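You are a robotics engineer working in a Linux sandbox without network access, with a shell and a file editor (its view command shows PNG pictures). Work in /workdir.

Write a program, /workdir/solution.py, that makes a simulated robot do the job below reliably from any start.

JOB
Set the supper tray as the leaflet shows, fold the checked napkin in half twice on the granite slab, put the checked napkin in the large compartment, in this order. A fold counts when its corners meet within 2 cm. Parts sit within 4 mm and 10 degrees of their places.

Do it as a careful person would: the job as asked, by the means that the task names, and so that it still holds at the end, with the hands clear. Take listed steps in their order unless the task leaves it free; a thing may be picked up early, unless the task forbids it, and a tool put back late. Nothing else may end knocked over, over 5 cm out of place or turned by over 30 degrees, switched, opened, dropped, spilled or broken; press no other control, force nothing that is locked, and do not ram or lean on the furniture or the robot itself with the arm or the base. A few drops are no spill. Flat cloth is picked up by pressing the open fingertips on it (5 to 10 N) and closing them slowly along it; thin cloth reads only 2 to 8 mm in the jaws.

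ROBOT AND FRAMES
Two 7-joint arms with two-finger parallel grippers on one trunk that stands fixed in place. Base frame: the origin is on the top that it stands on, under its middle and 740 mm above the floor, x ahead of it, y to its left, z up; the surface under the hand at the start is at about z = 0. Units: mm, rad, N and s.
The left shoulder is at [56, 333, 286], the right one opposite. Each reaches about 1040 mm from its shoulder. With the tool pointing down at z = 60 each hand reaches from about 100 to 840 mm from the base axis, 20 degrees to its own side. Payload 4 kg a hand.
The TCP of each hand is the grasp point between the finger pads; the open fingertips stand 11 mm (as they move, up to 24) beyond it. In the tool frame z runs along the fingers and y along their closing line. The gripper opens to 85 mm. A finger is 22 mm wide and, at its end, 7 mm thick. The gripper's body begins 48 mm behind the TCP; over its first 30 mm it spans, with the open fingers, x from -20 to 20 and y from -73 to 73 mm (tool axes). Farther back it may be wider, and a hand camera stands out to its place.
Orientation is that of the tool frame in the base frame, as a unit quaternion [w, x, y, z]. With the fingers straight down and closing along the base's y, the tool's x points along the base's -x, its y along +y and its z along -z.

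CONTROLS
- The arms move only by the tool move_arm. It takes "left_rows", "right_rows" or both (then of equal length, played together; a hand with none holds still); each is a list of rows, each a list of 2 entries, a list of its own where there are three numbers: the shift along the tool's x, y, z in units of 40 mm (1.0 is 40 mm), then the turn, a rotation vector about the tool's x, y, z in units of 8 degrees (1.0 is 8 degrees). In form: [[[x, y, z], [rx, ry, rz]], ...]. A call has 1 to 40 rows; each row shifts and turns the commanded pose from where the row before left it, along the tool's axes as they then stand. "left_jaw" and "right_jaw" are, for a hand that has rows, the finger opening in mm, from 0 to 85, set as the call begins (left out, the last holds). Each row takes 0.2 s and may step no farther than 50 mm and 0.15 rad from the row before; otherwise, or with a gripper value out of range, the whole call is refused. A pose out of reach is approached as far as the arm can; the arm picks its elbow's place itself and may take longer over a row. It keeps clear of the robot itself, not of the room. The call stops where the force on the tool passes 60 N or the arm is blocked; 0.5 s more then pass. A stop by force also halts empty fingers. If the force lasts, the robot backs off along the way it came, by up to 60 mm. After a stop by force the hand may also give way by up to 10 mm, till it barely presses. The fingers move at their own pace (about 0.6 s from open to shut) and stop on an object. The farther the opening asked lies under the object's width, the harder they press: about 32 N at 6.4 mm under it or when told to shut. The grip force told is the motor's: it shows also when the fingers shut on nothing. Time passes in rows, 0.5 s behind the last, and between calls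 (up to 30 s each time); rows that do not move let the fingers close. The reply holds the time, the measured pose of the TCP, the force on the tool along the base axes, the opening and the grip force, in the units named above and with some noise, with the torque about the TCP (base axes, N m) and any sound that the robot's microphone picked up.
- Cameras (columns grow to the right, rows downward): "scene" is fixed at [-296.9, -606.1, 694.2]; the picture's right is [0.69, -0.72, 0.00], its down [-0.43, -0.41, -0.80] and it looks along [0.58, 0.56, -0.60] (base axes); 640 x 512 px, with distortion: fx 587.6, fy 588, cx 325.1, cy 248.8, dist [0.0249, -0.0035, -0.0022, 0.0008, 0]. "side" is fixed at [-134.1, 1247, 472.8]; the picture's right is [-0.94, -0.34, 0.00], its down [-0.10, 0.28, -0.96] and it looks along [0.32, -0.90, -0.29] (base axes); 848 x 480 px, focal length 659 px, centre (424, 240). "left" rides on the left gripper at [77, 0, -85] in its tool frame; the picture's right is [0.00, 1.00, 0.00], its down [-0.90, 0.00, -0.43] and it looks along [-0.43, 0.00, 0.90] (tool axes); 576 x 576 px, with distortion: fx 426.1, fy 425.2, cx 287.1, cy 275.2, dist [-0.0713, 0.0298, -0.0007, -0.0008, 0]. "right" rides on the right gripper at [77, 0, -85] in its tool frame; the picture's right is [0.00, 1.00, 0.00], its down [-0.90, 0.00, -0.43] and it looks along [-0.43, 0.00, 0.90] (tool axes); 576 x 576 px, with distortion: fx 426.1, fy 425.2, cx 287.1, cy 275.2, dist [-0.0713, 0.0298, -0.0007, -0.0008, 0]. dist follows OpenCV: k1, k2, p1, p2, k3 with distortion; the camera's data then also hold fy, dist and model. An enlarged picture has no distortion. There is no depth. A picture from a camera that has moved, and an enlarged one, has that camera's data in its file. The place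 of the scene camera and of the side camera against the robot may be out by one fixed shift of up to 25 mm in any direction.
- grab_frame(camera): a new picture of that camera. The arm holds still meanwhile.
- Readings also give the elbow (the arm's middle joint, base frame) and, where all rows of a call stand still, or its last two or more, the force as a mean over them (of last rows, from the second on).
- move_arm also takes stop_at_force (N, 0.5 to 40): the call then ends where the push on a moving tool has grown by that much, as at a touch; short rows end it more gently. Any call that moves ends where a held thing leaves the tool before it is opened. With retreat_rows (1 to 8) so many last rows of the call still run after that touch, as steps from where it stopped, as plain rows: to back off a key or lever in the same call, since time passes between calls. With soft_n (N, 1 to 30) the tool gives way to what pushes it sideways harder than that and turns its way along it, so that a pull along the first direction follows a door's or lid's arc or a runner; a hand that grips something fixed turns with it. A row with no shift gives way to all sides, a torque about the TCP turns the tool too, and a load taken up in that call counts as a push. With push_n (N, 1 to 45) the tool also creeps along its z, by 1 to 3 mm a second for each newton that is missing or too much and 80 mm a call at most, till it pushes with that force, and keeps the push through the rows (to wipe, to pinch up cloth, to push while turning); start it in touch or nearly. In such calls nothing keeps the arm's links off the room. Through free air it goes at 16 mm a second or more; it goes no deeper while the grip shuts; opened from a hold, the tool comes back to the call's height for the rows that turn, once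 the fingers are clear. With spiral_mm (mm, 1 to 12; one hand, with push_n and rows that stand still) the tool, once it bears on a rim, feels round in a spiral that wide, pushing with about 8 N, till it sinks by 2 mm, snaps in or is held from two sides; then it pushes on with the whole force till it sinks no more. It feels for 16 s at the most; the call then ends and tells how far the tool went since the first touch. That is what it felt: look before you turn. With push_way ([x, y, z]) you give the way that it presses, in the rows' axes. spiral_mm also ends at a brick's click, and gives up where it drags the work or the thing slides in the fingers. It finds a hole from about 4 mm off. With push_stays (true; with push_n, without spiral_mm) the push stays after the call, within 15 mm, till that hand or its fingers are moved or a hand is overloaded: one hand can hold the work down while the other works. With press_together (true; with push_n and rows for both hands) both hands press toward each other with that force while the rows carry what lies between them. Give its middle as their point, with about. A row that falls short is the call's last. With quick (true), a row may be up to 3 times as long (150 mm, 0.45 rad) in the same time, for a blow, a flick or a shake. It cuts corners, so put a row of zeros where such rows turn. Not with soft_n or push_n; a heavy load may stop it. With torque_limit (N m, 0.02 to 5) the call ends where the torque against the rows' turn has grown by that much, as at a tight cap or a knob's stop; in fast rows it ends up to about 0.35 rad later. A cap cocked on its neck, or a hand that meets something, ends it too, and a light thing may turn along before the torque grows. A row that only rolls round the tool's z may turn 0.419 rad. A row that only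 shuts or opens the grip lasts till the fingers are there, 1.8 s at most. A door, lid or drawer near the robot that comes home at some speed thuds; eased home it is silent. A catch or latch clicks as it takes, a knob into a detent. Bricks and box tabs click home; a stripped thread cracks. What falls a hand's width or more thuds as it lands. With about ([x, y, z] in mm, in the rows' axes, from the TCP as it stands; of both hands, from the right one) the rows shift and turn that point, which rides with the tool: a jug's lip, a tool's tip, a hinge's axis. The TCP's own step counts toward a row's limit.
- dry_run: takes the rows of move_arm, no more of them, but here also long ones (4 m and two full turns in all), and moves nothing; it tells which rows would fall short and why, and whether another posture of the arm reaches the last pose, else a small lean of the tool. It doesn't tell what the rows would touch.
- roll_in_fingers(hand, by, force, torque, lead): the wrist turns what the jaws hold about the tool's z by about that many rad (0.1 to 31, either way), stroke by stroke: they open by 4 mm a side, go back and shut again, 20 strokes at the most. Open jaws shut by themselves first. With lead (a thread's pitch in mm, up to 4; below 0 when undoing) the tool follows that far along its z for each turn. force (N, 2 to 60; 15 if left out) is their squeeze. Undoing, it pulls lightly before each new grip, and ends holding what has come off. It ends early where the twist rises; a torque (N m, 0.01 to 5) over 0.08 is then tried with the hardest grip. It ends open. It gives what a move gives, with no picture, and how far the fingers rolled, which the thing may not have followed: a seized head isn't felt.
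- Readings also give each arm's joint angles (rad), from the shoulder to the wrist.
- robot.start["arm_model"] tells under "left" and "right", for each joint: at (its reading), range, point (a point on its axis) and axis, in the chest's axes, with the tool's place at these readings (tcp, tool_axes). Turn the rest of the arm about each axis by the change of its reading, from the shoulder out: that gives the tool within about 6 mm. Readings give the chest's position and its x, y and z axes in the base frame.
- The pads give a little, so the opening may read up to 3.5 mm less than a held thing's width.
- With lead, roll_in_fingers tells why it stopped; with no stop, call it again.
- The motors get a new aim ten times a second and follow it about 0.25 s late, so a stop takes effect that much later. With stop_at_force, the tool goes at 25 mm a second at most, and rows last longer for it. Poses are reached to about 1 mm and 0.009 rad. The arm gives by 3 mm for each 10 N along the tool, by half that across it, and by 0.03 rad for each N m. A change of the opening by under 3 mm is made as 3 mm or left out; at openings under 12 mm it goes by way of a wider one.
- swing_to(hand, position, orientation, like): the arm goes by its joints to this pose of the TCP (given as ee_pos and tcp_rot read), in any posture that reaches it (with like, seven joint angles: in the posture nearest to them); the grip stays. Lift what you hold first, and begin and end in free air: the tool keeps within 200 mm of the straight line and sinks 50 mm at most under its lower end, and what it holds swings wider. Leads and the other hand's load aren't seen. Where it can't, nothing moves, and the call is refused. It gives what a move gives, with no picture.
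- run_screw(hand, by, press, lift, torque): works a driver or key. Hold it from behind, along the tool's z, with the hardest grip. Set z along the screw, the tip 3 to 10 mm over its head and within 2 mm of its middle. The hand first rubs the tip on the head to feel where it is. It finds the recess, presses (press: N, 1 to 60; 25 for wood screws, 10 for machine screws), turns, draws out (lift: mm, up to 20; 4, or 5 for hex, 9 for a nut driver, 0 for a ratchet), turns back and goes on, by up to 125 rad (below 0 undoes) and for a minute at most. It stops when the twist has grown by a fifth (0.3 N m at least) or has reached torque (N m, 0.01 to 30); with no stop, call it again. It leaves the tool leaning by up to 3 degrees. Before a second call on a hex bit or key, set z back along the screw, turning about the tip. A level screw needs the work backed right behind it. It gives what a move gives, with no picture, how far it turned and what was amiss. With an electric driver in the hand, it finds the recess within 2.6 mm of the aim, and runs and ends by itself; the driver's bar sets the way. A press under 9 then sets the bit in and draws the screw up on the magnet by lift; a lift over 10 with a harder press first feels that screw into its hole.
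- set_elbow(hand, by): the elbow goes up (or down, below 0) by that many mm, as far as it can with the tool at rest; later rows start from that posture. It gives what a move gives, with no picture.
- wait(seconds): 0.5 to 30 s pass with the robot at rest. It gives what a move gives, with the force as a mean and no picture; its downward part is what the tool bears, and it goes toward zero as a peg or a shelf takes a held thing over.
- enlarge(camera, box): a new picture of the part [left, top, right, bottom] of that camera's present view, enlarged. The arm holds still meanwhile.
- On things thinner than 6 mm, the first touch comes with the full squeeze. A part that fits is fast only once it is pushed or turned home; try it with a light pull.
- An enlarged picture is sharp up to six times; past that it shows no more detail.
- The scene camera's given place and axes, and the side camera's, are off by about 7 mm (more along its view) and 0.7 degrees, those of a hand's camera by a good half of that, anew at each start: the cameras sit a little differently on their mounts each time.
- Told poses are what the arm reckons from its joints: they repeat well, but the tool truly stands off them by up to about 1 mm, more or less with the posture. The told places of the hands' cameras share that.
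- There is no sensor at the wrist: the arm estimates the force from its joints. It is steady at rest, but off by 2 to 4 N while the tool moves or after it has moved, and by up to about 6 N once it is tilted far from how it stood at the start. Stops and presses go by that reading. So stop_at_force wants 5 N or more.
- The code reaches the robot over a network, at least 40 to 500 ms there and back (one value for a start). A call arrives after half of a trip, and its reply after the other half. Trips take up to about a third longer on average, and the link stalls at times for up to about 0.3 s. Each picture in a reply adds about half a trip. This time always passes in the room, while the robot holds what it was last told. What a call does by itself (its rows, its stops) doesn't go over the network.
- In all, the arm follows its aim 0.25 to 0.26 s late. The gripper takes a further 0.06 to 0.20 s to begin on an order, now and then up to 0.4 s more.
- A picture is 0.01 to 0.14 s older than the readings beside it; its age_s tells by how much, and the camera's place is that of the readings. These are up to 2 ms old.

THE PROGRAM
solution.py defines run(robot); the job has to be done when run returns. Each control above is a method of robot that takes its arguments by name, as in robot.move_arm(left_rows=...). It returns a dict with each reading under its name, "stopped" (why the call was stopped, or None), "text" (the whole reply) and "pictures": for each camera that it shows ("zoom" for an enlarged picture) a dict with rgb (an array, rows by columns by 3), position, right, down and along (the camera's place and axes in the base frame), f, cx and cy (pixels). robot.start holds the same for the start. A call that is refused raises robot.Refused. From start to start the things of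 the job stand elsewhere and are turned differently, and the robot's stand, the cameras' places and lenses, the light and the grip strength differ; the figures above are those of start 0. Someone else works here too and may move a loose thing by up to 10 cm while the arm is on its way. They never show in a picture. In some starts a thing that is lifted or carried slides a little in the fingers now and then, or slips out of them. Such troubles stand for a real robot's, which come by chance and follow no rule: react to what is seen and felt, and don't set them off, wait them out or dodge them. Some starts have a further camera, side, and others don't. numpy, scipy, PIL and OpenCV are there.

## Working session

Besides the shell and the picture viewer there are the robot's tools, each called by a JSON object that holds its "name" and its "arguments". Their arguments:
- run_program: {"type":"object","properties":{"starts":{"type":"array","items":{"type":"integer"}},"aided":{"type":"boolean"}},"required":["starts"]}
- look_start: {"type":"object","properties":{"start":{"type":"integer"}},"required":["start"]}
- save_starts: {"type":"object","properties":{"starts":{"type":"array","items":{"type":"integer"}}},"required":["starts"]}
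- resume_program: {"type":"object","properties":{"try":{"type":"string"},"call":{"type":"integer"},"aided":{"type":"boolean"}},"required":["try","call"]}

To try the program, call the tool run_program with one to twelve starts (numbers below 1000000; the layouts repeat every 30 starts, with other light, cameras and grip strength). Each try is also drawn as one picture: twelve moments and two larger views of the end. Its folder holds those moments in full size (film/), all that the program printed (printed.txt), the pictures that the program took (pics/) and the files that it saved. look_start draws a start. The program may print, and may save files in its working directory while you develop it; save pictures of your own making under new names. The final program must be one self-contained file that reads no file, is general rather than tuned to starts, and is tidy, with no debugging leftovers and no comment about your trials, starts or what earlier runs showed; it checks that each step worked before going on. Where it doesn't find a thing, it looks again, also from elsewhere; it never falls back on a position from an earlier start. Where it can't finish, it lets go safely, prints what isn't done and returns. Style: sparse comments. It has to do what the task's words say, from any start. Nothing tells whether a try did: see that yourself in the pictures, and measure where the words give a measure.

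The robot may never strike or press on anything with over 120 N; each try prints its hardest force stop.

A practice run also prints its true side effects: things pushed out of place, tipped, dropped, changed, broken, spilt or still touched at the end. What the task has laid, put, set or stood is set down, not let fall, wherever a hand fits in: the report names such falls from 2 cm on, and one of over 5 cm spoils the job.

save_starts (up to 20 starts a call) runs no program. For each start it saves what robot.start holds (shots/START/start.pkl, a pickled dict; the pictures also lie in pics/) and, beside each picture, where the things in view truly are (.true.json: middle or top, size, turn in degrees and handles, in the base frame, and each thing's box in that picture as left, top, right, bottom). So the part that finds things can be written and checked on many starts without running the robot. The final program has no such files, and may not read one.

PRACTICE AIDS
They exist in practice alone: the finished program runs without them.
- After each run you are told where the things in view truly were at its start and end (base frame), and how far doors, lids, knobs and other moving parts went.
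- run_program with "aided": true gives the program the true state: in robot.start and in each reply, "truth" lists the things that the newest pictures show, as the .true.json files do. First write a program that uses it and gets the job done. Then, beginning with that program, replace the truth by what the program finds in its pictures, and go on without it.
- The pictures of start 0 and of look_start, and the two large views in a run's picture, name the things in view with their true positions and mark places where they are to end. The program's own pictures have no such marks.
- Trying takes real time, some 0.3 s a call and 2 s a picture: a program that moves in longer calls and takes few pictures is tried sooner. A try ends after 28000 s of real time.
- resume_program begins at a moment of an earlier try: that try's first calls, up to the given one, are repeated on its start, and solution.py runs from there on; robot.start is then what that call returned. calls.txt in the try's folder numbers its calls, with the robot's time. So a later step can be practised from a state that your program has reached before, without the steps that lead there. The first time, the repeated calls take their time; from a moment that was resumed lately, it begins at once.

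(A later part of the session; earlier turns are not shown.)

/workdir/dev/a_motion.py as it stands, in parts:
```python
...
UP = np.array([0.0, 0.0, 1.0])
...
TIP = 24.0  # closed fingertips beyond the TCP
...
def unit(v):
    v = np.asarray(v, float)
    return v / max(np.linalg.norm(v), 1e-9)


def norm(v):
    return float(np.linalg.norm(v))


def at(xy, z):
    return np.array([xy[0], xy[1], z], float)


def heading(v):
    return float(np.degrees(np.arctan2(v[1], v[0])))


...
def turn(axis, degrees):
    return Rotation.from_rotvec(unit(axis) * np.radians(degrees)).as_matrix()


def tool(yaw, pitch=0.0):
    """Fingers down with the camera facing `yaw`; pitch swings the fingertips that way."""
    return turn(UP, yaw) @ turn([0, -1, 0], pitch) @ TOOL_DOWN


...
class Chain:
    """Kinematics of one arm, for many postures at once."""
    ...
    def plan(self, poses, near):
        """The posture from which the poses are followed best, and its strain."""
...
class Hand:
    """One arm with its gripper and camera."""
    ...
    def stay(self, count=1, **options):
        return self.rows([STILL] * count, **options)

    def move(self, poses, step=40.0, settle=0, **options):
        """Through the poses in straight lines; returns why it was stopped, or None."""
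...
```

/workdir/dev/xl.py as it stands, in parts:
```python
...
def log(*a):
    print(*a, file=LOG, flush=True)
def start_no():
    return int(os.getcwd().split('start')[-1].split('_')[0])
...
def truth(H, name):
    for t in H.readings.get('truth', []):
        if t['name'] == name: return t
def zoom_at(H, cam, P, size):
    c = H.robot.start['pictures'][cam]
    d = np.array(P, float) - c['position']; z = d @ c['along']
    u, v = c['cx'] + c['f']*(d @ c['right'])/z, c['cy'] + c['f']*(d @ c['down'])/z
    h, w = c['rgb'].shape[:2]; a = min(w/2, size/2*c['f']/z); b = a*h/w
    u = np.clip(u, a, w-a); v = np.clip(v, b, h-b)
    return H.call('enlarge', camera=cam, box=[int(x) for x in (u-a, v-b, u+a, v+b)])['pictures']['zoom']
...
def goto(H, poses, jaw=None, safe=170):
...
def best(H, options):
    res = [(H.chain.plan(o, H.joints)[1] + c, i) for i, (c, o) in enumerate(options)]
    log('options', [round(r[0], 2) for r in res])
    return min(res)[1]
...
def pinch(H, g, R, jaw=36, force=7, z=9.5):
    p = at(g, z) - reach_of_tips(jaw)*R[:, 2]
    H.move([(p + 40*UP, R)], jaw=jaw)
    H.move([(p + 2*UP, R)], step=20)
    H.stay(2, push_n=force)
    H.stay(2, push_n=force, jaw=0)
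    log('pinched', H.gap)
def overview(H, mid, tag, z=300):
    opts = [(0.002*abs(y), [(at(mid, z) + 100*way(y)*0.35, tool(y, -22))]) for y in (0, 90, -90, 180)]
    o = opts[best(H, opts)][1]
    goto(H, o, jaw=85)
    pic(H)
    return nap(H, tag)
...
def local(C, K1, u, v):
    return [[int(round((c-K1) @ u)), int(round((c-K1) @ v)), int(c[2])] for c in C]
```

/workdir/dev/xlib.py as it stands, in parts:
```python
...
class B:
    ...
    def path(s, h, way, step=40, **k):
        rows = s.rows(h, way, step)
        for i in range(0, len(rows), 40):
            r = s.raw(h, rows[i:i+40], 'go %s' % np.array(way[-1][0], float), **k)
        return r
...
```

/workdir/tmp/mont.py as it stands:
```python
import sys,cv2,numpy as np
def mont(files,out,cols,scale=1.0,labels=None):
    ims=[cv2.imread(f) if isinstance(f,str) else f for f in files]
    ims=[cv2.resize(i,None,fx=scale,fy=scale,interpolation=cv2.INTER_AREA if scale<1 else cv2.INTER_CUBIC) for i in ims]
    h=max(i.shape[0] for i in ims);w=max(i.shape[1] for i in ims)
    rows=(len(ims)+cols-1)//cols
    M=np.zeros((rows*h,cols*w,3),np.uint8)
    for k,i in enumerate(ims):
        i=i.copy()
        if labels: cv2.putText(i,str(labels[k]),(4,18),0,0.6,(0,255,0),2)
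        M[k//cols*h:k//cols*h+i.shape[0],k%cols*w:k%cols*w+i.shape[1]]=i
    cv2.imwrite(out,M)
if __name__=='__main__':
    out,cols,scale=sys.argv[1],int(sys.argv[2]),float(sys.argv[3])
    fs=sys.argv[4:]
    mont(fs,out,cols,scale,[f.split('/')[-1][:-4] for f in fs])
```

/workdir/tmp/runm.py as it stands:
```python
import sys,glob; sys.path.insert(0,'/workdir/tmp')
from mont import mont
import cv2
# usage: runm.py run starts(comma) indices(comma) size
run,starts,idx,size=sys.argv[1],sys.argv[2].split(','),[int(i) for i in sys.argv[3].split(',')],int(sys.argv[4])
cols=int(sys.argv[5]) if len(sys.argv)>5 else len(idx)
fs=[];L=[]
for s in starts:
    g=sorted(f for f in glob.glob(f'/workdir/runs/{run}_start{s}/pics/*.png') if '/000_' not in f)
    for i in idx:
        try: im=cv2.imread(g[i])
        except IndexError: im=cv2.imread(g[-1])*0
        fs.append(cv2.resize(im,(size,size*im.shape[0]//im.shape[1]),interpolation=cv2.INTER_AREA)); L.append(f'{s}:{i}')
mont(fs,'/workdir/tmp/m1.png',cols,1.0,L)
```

```bash
cd /workdir && for s in 304 334 364 394 424 454 484 514 544 574; do echo "== $s"; grep -E "variant|pinched|LOC|stop|left the|reach|slip" runs/009_start$s/log.txt | cut -c1-330; done; python3 tmp/runm.py 009 304,364,454,574 0,1,2,3 380
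```

```text
== 304
variant 0 45 45 30 35
pinched 1.6
LOC grip [[9, 8, 8], [309, -8, 9], [-7, 309, 9], [316, 316, 9]] 18.0 1.0
LOC a [[108, 125, 45], [308, -8, 9], [-8, 308, 9], [316, 316, 9]] 45.0 0.9
14.3 move_arm right {'right_rows': 7} -> [346.6, -623.4, 58.2] F [-1.1, 0.1, -1.5] gap 0.0 17.2 q [-1.4, 0.71, -0.52, 2.5, -0.02, -0.53, -0.97] ['stopped in row 3 (right hand): the held thing left the tool; the commanded pose is now the measured one'] real 6.2
LOC b [[117, 143, 19], [308, -8, 9], [-8, 308, 9], [316, 316, 9]] 44.0 0.9
LOC c [[117, 143, 19], [308, -8, 9], [-8, 308, 9], [316, 316, 9]] 44.0 0.9
LOC end [[117, 143, 19], [308, -8, 9], [-8, 308, 9], [316, 316, 9]] 44.0 0.9
== 334
variant 0 45 45 60 35
pinched 0.0
LOC grip [[6, 7, 8], [305, -11, 9], [-10, 307, 9], [313, 313, 9]] 20.0 1.0
LOC a [[-15, -15, 9], [305, -11, 9], [-10, 307, 9], [313, 313, 9]] 11.0 1.0
LOC b [[-15, -15, 9], [305, -11, 9], [-10, 307, 9], [313, 313, 9]] 11.0 1.0
LOC c [[-15, -15, 9], [305, -11, 9], [-10, 307, 9], [313, 313, 9]] 11.0 1.0
LOC end [[-15, -15, 9], [305, -11, 9], [-10, 307, 9], [313, 313, 9]] 11.0 1.0
== 364
variant 0 45 30 30 35
pinched 1.5
LOC grip [[9, 9, 9], [309, -8, 9], [-9, 306, 9], [314, 315, 9]] 12.0 1.0
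LOC a [[122, 195, 32], [301, -9, 11], [-10, 304, 9], [314, 315, 9]] 42.0 0.78
LOC b [[82, 254, 35], [335, 93, 10], [-10, 305, 9], [314, 315, 9]] 43.0 0.65
LOC c [[19, 287, 15], [307, 201, 10], [-11, 309, 9], [312, 317, 9]] 37.0 0.53
LOC end [[12, 308, 14], [307, 201, 10], [-11, 309, 9], [312, 317, 9]] 37.0 0.54
== 394
variant 0 45 30 60 35
pinched 0.8
LOC grip [[8, 9, 9], [309, -8, 9], [-8, 309, 9], [316, 316, 9]] 18.0 1.0
11.0 move_arm right {'right_rows': 13} -> [424.9, -690.1, 80.2] F [0.0, -0.4, 0.7] gap 0.0 31.1 q [-1.36, 0.71, -0.55, 2.16, -0.06, -0.17, -0.9] ['stopped in row 9 (right hand): the held thing left the tool; the commanded pose is now the measured one'] real 16.9
LOC a [[4, 16, 11], [309, -8, 9], [-8, 309, 9], [316, 316, 9]] 20.0 1.0
LOC b [[4, 16, 11], [309, -8, 9], [-8, 309, 9], [316, 316, 9]] 20.0 1.0
LOC c [[4, 16, 11], [309, -8, 9], [-8, 309, 9], [316, 316, 9]] 20.0 1.0
LOC end [[4, 16, 11], [309, -8, 9], [-8, 309, 9], [316, 316, 9]] 20.0 1.0
== 424
variant 0 45 35 100 35
pinched 0.0
LOC grip [[7, 6, 8], [307, -10, 9], [-10, 306, 9], [314, 314, 9]] 20.0 1.0
LOC a [[3, 3, 9], [307, -10, 9], [-10, 306, 9], [314, 314, 9]] 15.0 1.0
LOC b [[3, 3, 9], [307, -10, 9], [-10, 306, 9], [314, 314, 9]] 15.0 1.0
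LOC c [[3, 3, 9], [307, -10, 9], [-10, 306, 9], [314, 314, 9]] 15.0 1.0
LOC end [[3, 3, 9], [307, -10, 9], [-10, 306, 9], [314, 314, 9]] 15.0 1.0
== 454
variant 55 0 28 35 40
pinched 2.0
LOC grip [[11, 3, 26], [310, -7, 9], [-9, 300, 9], [314, 317, 9]] 38.0 0.99
16.4 move_arm right {'right_rows': 16} -> [372.4, -612.4, 58.5] F [-1.9, 1.7, -2.1] gap 2.0 19.6 q [-1.15, 0.98, -0.94, 2.53, -0.9, -1.26, -0.98] ['right hand out of reach, approached as far as the arm can: row 16 (row 16: joint 4 at its end (1 is at the shoulder); short by 19.0 mm and 0.0 rad)'] real 22.5
LOC a [[106, 183, 59], [308, -6, 15], [-9, 300, 9], [314, 317, 9]] 59.0 0.79
18.0 move_arm right {'right_rows': 6} -> [370.9, -612.8, 58.7] F [-0.6, 0.9, -1.9] gap 2.0 19.6 q [-1.27, 1.18, -1.18, 2.53, -0.95, -1.5, -0.81] ['right hand out of reach, approached as far as the arm can: row 1 (row 1: joint 4 at its end (1 is at the shoulder); short by 19.0 mm and 0.07 rad)'] real 9.5
LOC b [[106, 185, 59], [307, -6, 17], [-9, 300, 9], [314, 317, 9]] 59.0 0.79
19.3 move_arm right {'right_rows': 9} -> [371.1, -612.7, 58.7] F [-0.6, 1.0, -1.9] gap 2.0 19.9 q [-1.27, 1.18, -1.18, 2.53, -0.96, -1.5, -0.81] ['right hand out of reach, approached as far as the arm can: row 1 (row 1: joint 4 at its end (1 is at the shoulder); short by 22.0 mm and 0.122 rad)'] real 6.2
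LOC c [[106, 185, 59], [307, -6, 18], [-9, 300, 9], [314, 317, 9]] 59.0 0.79
22.3 move_arm right {'right_rows': 4} -> [369.9, -609.0, 65.4] F [-1.8, 2.0, -2.8] gap 21.9 0.1 q [-1.31, 1.45, -1.5, 2.53, -1.03, -1.85, -0.61] ['right hand out of reach, approached as far as the arm can: row 1 (row 1: joint 4 at its end (1 is at the shoulder); short by 18.0 mm and 0.0 rad)'] real 9.1
LOC end [[140, 197, 16], [308, -7, 9], [-9, 299, 9], [314, 317, 9]] 44.0 0.8
== 484
variant 55 0 28 60 40
pinched 2.1
LOC grip [[11, -8, 19], [313, -7, 9], [-9, 298, 9], [314, 316, 9]] 32.0 1.0
LOC a [[110, 199, 72], [309, -7, 17], [-9, 297, 9], [314, 316, 9]] 76.0 0.77
20.7 move_arm right {'right_rows': 6} -> [368.4, -610.4, 84.8] F [3.1, 0.2, 1.2] gap 2.1 32.3 q [-1.33, 1.33, -1.49, 2.53, -1.09, -1.74, -0.63] ['right hand out of reach, approached as far as the arm can: row 1 (row 1: joint 4 at its end (1 is at the shoulder); short by 14.0 mm and 0.087 rad)'] real 6.1
LOC b [[110, 199, 72], [309, -7, 17], [-9, 297, 9], [314, 316, 9]] 76.0 0.77
22.4 move_arm right {'right_rows': 9} -> [368.0, -611.1, 84.6] F [3.6, 0.0, 0.0] gap 2.1 32.2 q [-1.34, 1.33, -1.49, 2.53, -1.09, -1.73, -0.62] ['right hand out of reach, approached as far as the arm can: row 1 (row 1: joint 4 at its end (1 is at the shoulder); short by 19.0 mm and 0.122 rad)'] real 6.0
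LOC c [[109, 199, 72], [309, -7, 18], [-9, 297, 9], [314, 316, 9]] 76.0 0.77
24.8 move_arm right {'right_rows': 5} -> [367.0, -608.8, 89.5] F [1.8, -1.2, 1.0] gap 22.1 0.1 q [-1.34, 1.31, -1.5, 2.53, -1.11, -1.72, -0.63] ['right hand out of reach, approached as far as the arm can: row 1 (row 1: joint 4 at its end (1 is at the shoulder); short by 7.0 mm and 0.0 rad)'] real 3.0
LOC end [[135, 205, 9], [309, -8, 10], [-9, 297, 9], [314, 316, 9]] 44.0 0.8
== 514
variant 95 0 20 40 45
pinched 2.0
LOC grip [[10, -26, 9], [316, -8, 9], [-7, 296, 9], [316, 315, 9]] 22.0 1.0
15.9 move_arm right {'right_rows': 14} -> [409.8, -616.7, 61.7] F [1.1, 1.9, -1.3] gap 2.0 32.1 q [-1.43, 1.23, -1.15, 2.53, -0.63, -1.33, -0.49] ['right hand out of reach, approached as far as the arm can: row 11 (row 11: joint 4 at its end (1 is at the shoulder); short by 12.0 mm and 0.052 rad)'] real 20.4
LOC a [[71, 173, 27], [304, -9, 10], [-7, 296, 9], [316, 315, 9]] 56.0 0.82
16.9 move_arm right {'right_rows': 6} -> [410.1, -616.6, 61.6] F [1.1, 1.9, -1.4] gap 2.0 31.5 q [-1.43, 1.23, -1.15, 2.53, -0.63, -1.32, -0.49] ['right hand out of reach, approached as far as the arm can: row 1 (row 1: joint 4 at its end (1 is at the shoulder); short by 22.0 mm and 0.017 rad)'] real 4.3
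LOC b [[71, 173, 27], [304, -9, 9], [-7, 296, 9], [316, 315, 9]] 56.0 0.82
18.2 move_arm right {'right_rows': 9} -> [409.1, -616.7, 62.0] F [0.0, 1.8, -0.4] gap 2.0 31.1 q [-1.48, 1.38, -1.3, 2.53, -0.69, -1.45, -0.32] ['right hand out of reach, approached as far as the arm can: row 1 (row 1: joint 4 at its end (1 is at the shoulder); short by 22.0 mm and 0.07 rad)'] real 9.1
LOC c [[73, 175, 26], [303, -9, 10], [-7, 296, 9], [316, 315, 9]] 56.0 0.81
20.9 move_arm right {'right_rows': 4} -> [408.6, -616.7, 63.9] F [0.6, 2.0, -1.0] gap 22.1 0.0 q [-1.51, 1.56, -1.49, 2.53, -0.74, -1.62, -0.13] ['right hand out of reach, approached as far as the arm can: row 1 (row 1: joint 4 at its end (1 is at the shoulder); short by 23.0 mm and 0.0 rad)'] real 3.3
LOC end [[86, 175, 9], [304, -9, 9], [-7, 295, 9], [316, 315, 9]] 44.0 0.84
== 544
variant 95 0 20 60 45
pinched 2.1
LOC grip [[8, -20, 9], [315, -7, 9], [-3, 303, 9], [321, 316, 9]] 23.0 1.0
16.9 move_arm right {'right_rows': 14} -> [410.6, -615.9, 80.6] F [2.1, -1.7, -1.3] gap 2.1 23.9 q [-1.49, 1.46, -1.48, 2.53, -0.79, -1.57, -0.2] ['right hand out of reach, approached as far as the arm can: row 11 (row 11: joint 4 at its end (1 is at the shoulder); short by 11.0 mm and 0.052 rad)'] real 24.6
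LOC a [[82, 179, 38], [297, -7, 9], [-3, 302, 9], [321, 316, 9]] 73.0 0.81
18.8 move_arm right {'right_rows': 6} -> [408.6, -615.9, 80.9] F [2.5, -1.1, -0.8] gap 2.1 23.9 q [-1.5, 1.46, -1.49, 2.53, -0.8, -1.56, -0.2] ['right hand out of reach, approached as far as the arm can: row 1 (row 1: joint 4 at its end (1 is at the shoulder); short by 18.0 mm and 0.017 rad)'] real 12.5
LOC b [[82, 181, 38], [297, -7, 9], [-3, 302, 9], [321, 316, 9]] 73.0 0.81
20.0 move_arm right {'right_rows': 10} -> [407.0, -617.2, 81.1] F [3.3, -1.1, -1.0] gap 2.1 24.1 q [-1.52, 1.46, -1.48, 2.53, -0.8, -1.55, -0.18] ['right hand out of reach, approached as far as the arm can: row 1 (row 1: joint 4 at its end (1 is at the shoulder); short by 20.0 mm and 0.052 rad)'] real 7.2
LOC c [[80, 182, 39], [295, -7, 9], [-3, 302, 9], [321, 316, 9]] 73.0 0.81
22.2 move_arm right {'right_rows': 5} -> [405.3, -616.3, 86.0] F [2.1, -1.6, -2.6] gap 22.0 0.1 q [-1.52, 1.42, -1.5, 2.53, -0.84, -1.52, -0.19] ['right hand out of reach, approached as far as the arm can: row 1 (row 1: joint 4 at its end (1 is at the shoulder); short by 8.0 mm and 0.0 rad)'] real 1.9
LOC end [[100, 180, 15], [298, -7, 9], [-3, 302, 9], [321, 316, 9]] 43.0 0.85
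== 574
variant 75 0 15 45 45
pinched 2.1
LOC grip [[13, -19, 9], [317, -6, 9], [-7, 299, 9], [316, 317, 9]] 22.0 1.0
15.8 move_arm right {'right_rows': 15} -> [380.3, -636.6, 68.8] F [0.9, -1.0, -1.0] gap 2.1 20.0 q [-1.7, 1.18, -1.14, 2.53, -0.54, -1.02, -0.27] ['right hand out of reach, approached as far as the arm can: row 12 (row 12: joint 4 at its end (1 is at the shoulder); short by 4.0 mm and 0.017 rad)'] real 28.7
LOC a [[48, 171, 47], [289, -5, 13], [-7, 298, 9], [316, 317, 9]] 64.0 0.81
17.1 move_arm right {'right_rows': 6} -> [379.3, -637.3, 68.8] F [-0.2, -1.2, -0.6] gap 2.1 19.7 q [-1.72, 1.23, -1.2, 2.53, -0.58, -1.06, -0.2] ['right hand out of reach, approached as far as the arm can: row 1 (row 1: joint 4 at its end (1 is at the shoulder); short by 21.0 mm and 0.017 rad)'] real 6.4
LOC b [[47, 172, 47], [289, -5, 14], [-7, 298, 9], [316, 317, 9]] 63.0 0.81
LOC c [[10, 259, 30], [245, 121, 23], [-7, 298, 9], [316, 317, 9]] 31.0 0.53
LOC end [[13, 312, 9], [244, 121, 22], [-8, 301, 9], [316, 317, 9]] 28.0 0.53
```

View /workdir/tmp/m1.png

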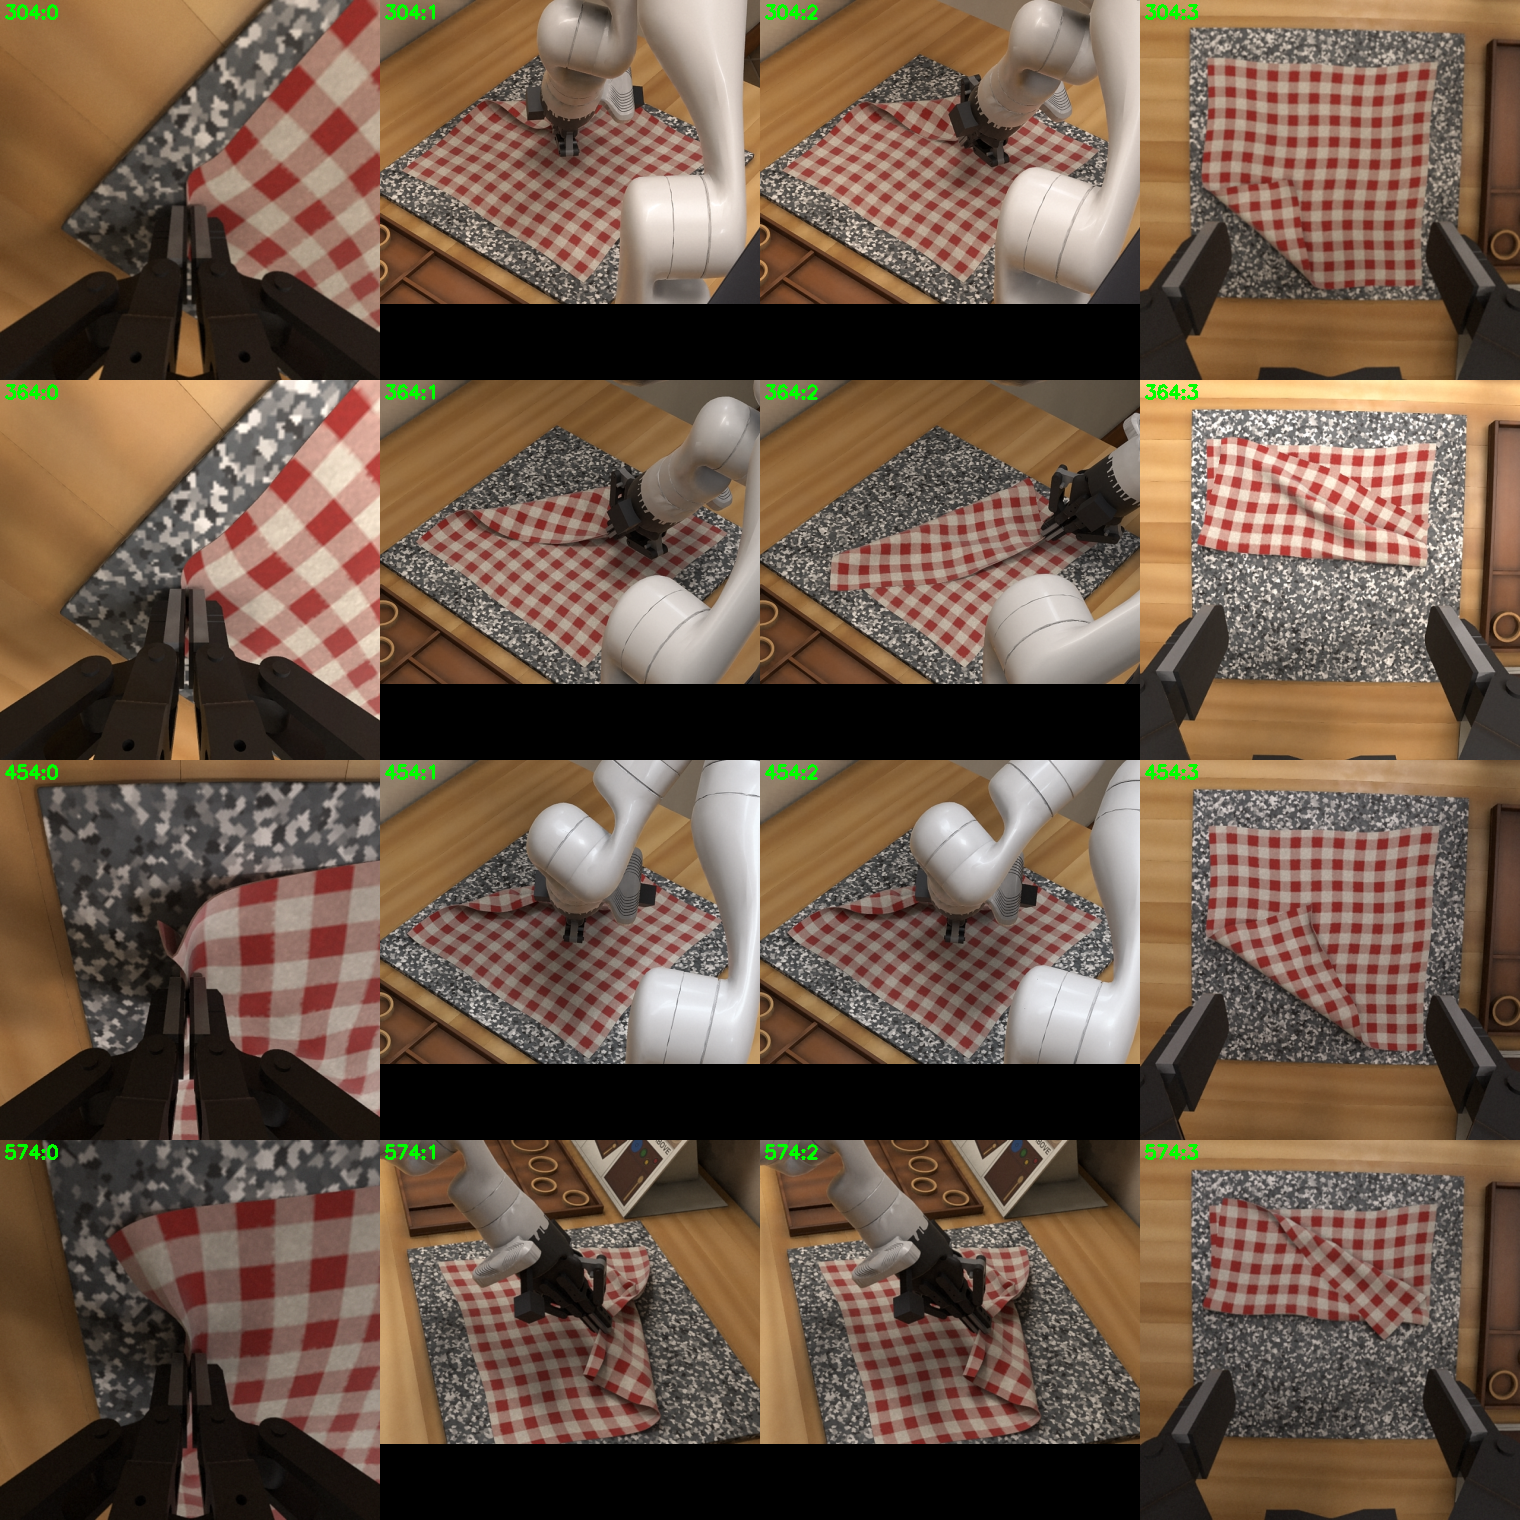

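```bash
cd /workdir && cat >> dev/xl.py <<'EOF'
def roll2(K1, u, v, L, G, phi1, h, tilt, flip, k=1.0, turn_at=1.0, z0=9.5, zend=12, over=0, rise=45):
    """G heads off at phi1 till turn_at of the way, then the fold line comes round to square"""
    n = lambda f: np.sin(np.radians(f))*u + np.cos(np.radians(f))*v
    g = at(K1, z0) + G[0]*u + G[1]*v
    dist = lambda f: 2*((L/2 - G[1])*np.cos(np.radians(f)) - G[0]*np.sin(np.radians(f)))
    def pose(d, f, hh, t):
        c = n(k*f); R = turn(np.cross(UP, c), t) @ tool(heading(c) + flip)
        return (g + d*n(f) + hh*UP - TIP*R[:, 2], R)
    D = dist(phi1)*turn_at; D0 = dist(0) + over
    out = [pose(0, 0, 0, 0), pose(rise*0.3, 0, rise*0.6, tilt*0.6), pose(rise*0.9, phi1/2, rise, tilt), pose(max(D, 60), phi1, (h+rise)/2, tilt)]
    for s in np.linspace(0, 1, 7)[1:]:
        f = phi1*(1-s); hs = h if s < 0.9 else zend
        out.append(pose(max(D, 60) + (D0 - max(D, 60))*s, f, hs, tilt))
    return out
def wipe(H, p, q, force=4, yaw=None):
    opts = [(0, [(at(p, 36), tool(y)), (at(q, 36), tool(y))]) for y in (heading(q-p) + 90, heading(q-p) - 90, heading(q-p), heading(q-p)+180)]
    W = opts[best(H, opts)][1]; R = W[0][1]
    goto(H, W, jaw=0, safe=100)
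    H.move([(at(p, 40), R)], step=25)
    H.stay(2, push_n=force)
    z = H.pose[0][2]
    H.move([(at(q, z), R)], step=8, push_n=force)
    H.move([(at(H.pose[0], 100), R)], step=25)
EOF
cat > dev/x7.py <<'EOF'
VAR = [(75, 25, 20, 45, 1, 1), (75, 25, 40, 45, 1, 1), (100, 20, 20, 45, 1, 1), (100, 20, 40, 45, 1, 1), (100, 30, 30, 45, 1, 1), (100, 10, 30, 45, 1, 0.6),
       (125, 10, 30, 45, 1, 0.6), (125, 20, 30, 45, 1, 0.8), (125, 20, 45, 45, 1, 0.8), (140, 10, 40, 45, 1, 0.5), (100, 20, 30, 20, 1, 1), (100, 20, 30, 0, 1, 1)]
def setup(C, i):
    NL, NR, FR, FL = C
    K1, K2 = NR, FR; u = unit(K2-K1); v = unit(NL-NR); L = 323
    a, phi1, h, tilt, k, ta = VAR[i]
    centre = K1 + a*u + 13*v
    return K1, u, v, centre, [(0, roll2(K1 - 18*v, u, v, L, (a, 31), phi1, h, tilt, f, k, ta)) for f in (90, -90)]
def run(robot):
    H = Hand(robot, dict(robot.start), 'right'); s = start_no()
    C = np.array([[209, -635, 9], [202, -959, 9], [525, -972, 9], [532, -649, 9.]]); mid = C.mean(0)
    i = (s//30) % 12; log('variant', VAR[i])
    K1, u, v, centre, opts = setup(C, i)
    W = opts[best(H, opts)][1]
    goto(H, W, jaw=36, safe=130)
    pinch(H, centre, W[0][1], 36, 7, 9.5)
    def note(tag):
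        t = truth(H, 'checked napkin'); c = np.array(t['own_corners'])
        log('LOC', tag, local(c[[1, 2, 0, 3]], K1, u, v), t['top_z'], t['lies_open']); return c
    H.move(W[1:4], step=25); zoom_at(H, 'scene', mid + 40*UP, 520); note('a')
    H.move(W[4:7], step=25); zoom_at(H, 'scene', mid + 40*UP, 520); note('b')
    H.move(W[7:], step=25)
    H.stay(1, jaw=22)
    p, R = H.pose
    H.move([(p - 25*R[:, 2], R), (p - 25*R[:, 2] + 70*UP, R)], step=25)
    overview(H, mid, 'one'); c = note('end')
    d = c[3] - c[2]; d[2] = 0
    if norm(d) < 20: d = 20*v
    p = c[2] - 25*u - 20*v
    wipe(H, p, p + d, force=(3, 6)[i % 2])
    overview(H, mid, 'two'); c = note('wiped')
EOF
cat dev/a_motion.py dev/xl.py dev/x7.py > solution.py && cat > tmp/t.py <<'EOF'
import pickle,sys; sys.path.insert(0,'/workdir')
from solution import *
st=pickle.load(open('/workdir/shots/6/start.pkl','rb')); ch=Chain(st,'right')
print([t['own_corners'] for t in st.get('truth',[]) if 'napkin' in t['name']])
C = np.array([[209, -635, 9], [202, -959, 9], [525, -972, 9], [532, -649, 9.]])
for i in range(12):
    print(VAR[i],[round(ch.plan(o[1],np.zeros(7))[1],2) for o in setup(C,i)[4]])
EOF
cd tmp && python3 t.py; grep -o '"own_corners": [^a-z]*' ../shots/6/pics/000_*.true.json | head -2
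```

```text
[]
(75, 25, 20, 45, 1, 1) [0.65, 0.89]
(75, 25, 40, 45, 1, 1) [0.65, 0.9]
(100, 20, 20, 45, 1, 1) [0.3, 0.38]
(100, 20, 40, 45, 1, 1) [0.3, 0.35]
(100, 30, 30, 45, 1, 1) [0.33, 0.64]
(100, 10, 30, 45, 1, 0.6) [0.26, 0.26]
(125, 10, 30, 45, 1, 0.6) [0.24, 0.25]
(125, 20, 30, 45, 1, 0.8) [0.24, 0.37]
(125, 20, 45, 45, 1, 0.8) [0.24, 0.35]
(140, 10, 40, 45, 1, 0.5) [0.27, 0.29]
(100, 20, 30, 20, 1, 1) [0.19, 0.23]
(100, 20, 30, 0, 1, 1) [0.19, 0.21]
../shots/6/pics/000_left.true.json:"own_corners": [[209.0, -634.0, 9.0], [202.0, -958.0, 9.0], [525.0, -972.0, 9.0], [532.0, -648.0, 9.0]], "
../shots/6/pics/000_right.true.json:"own_corners": [[209.0, -634.0, 9.0], [202.0, -958.0, 9.0], [525.0, -972.0, 9.0], [532.0, -648.0, 9.0]], "
```

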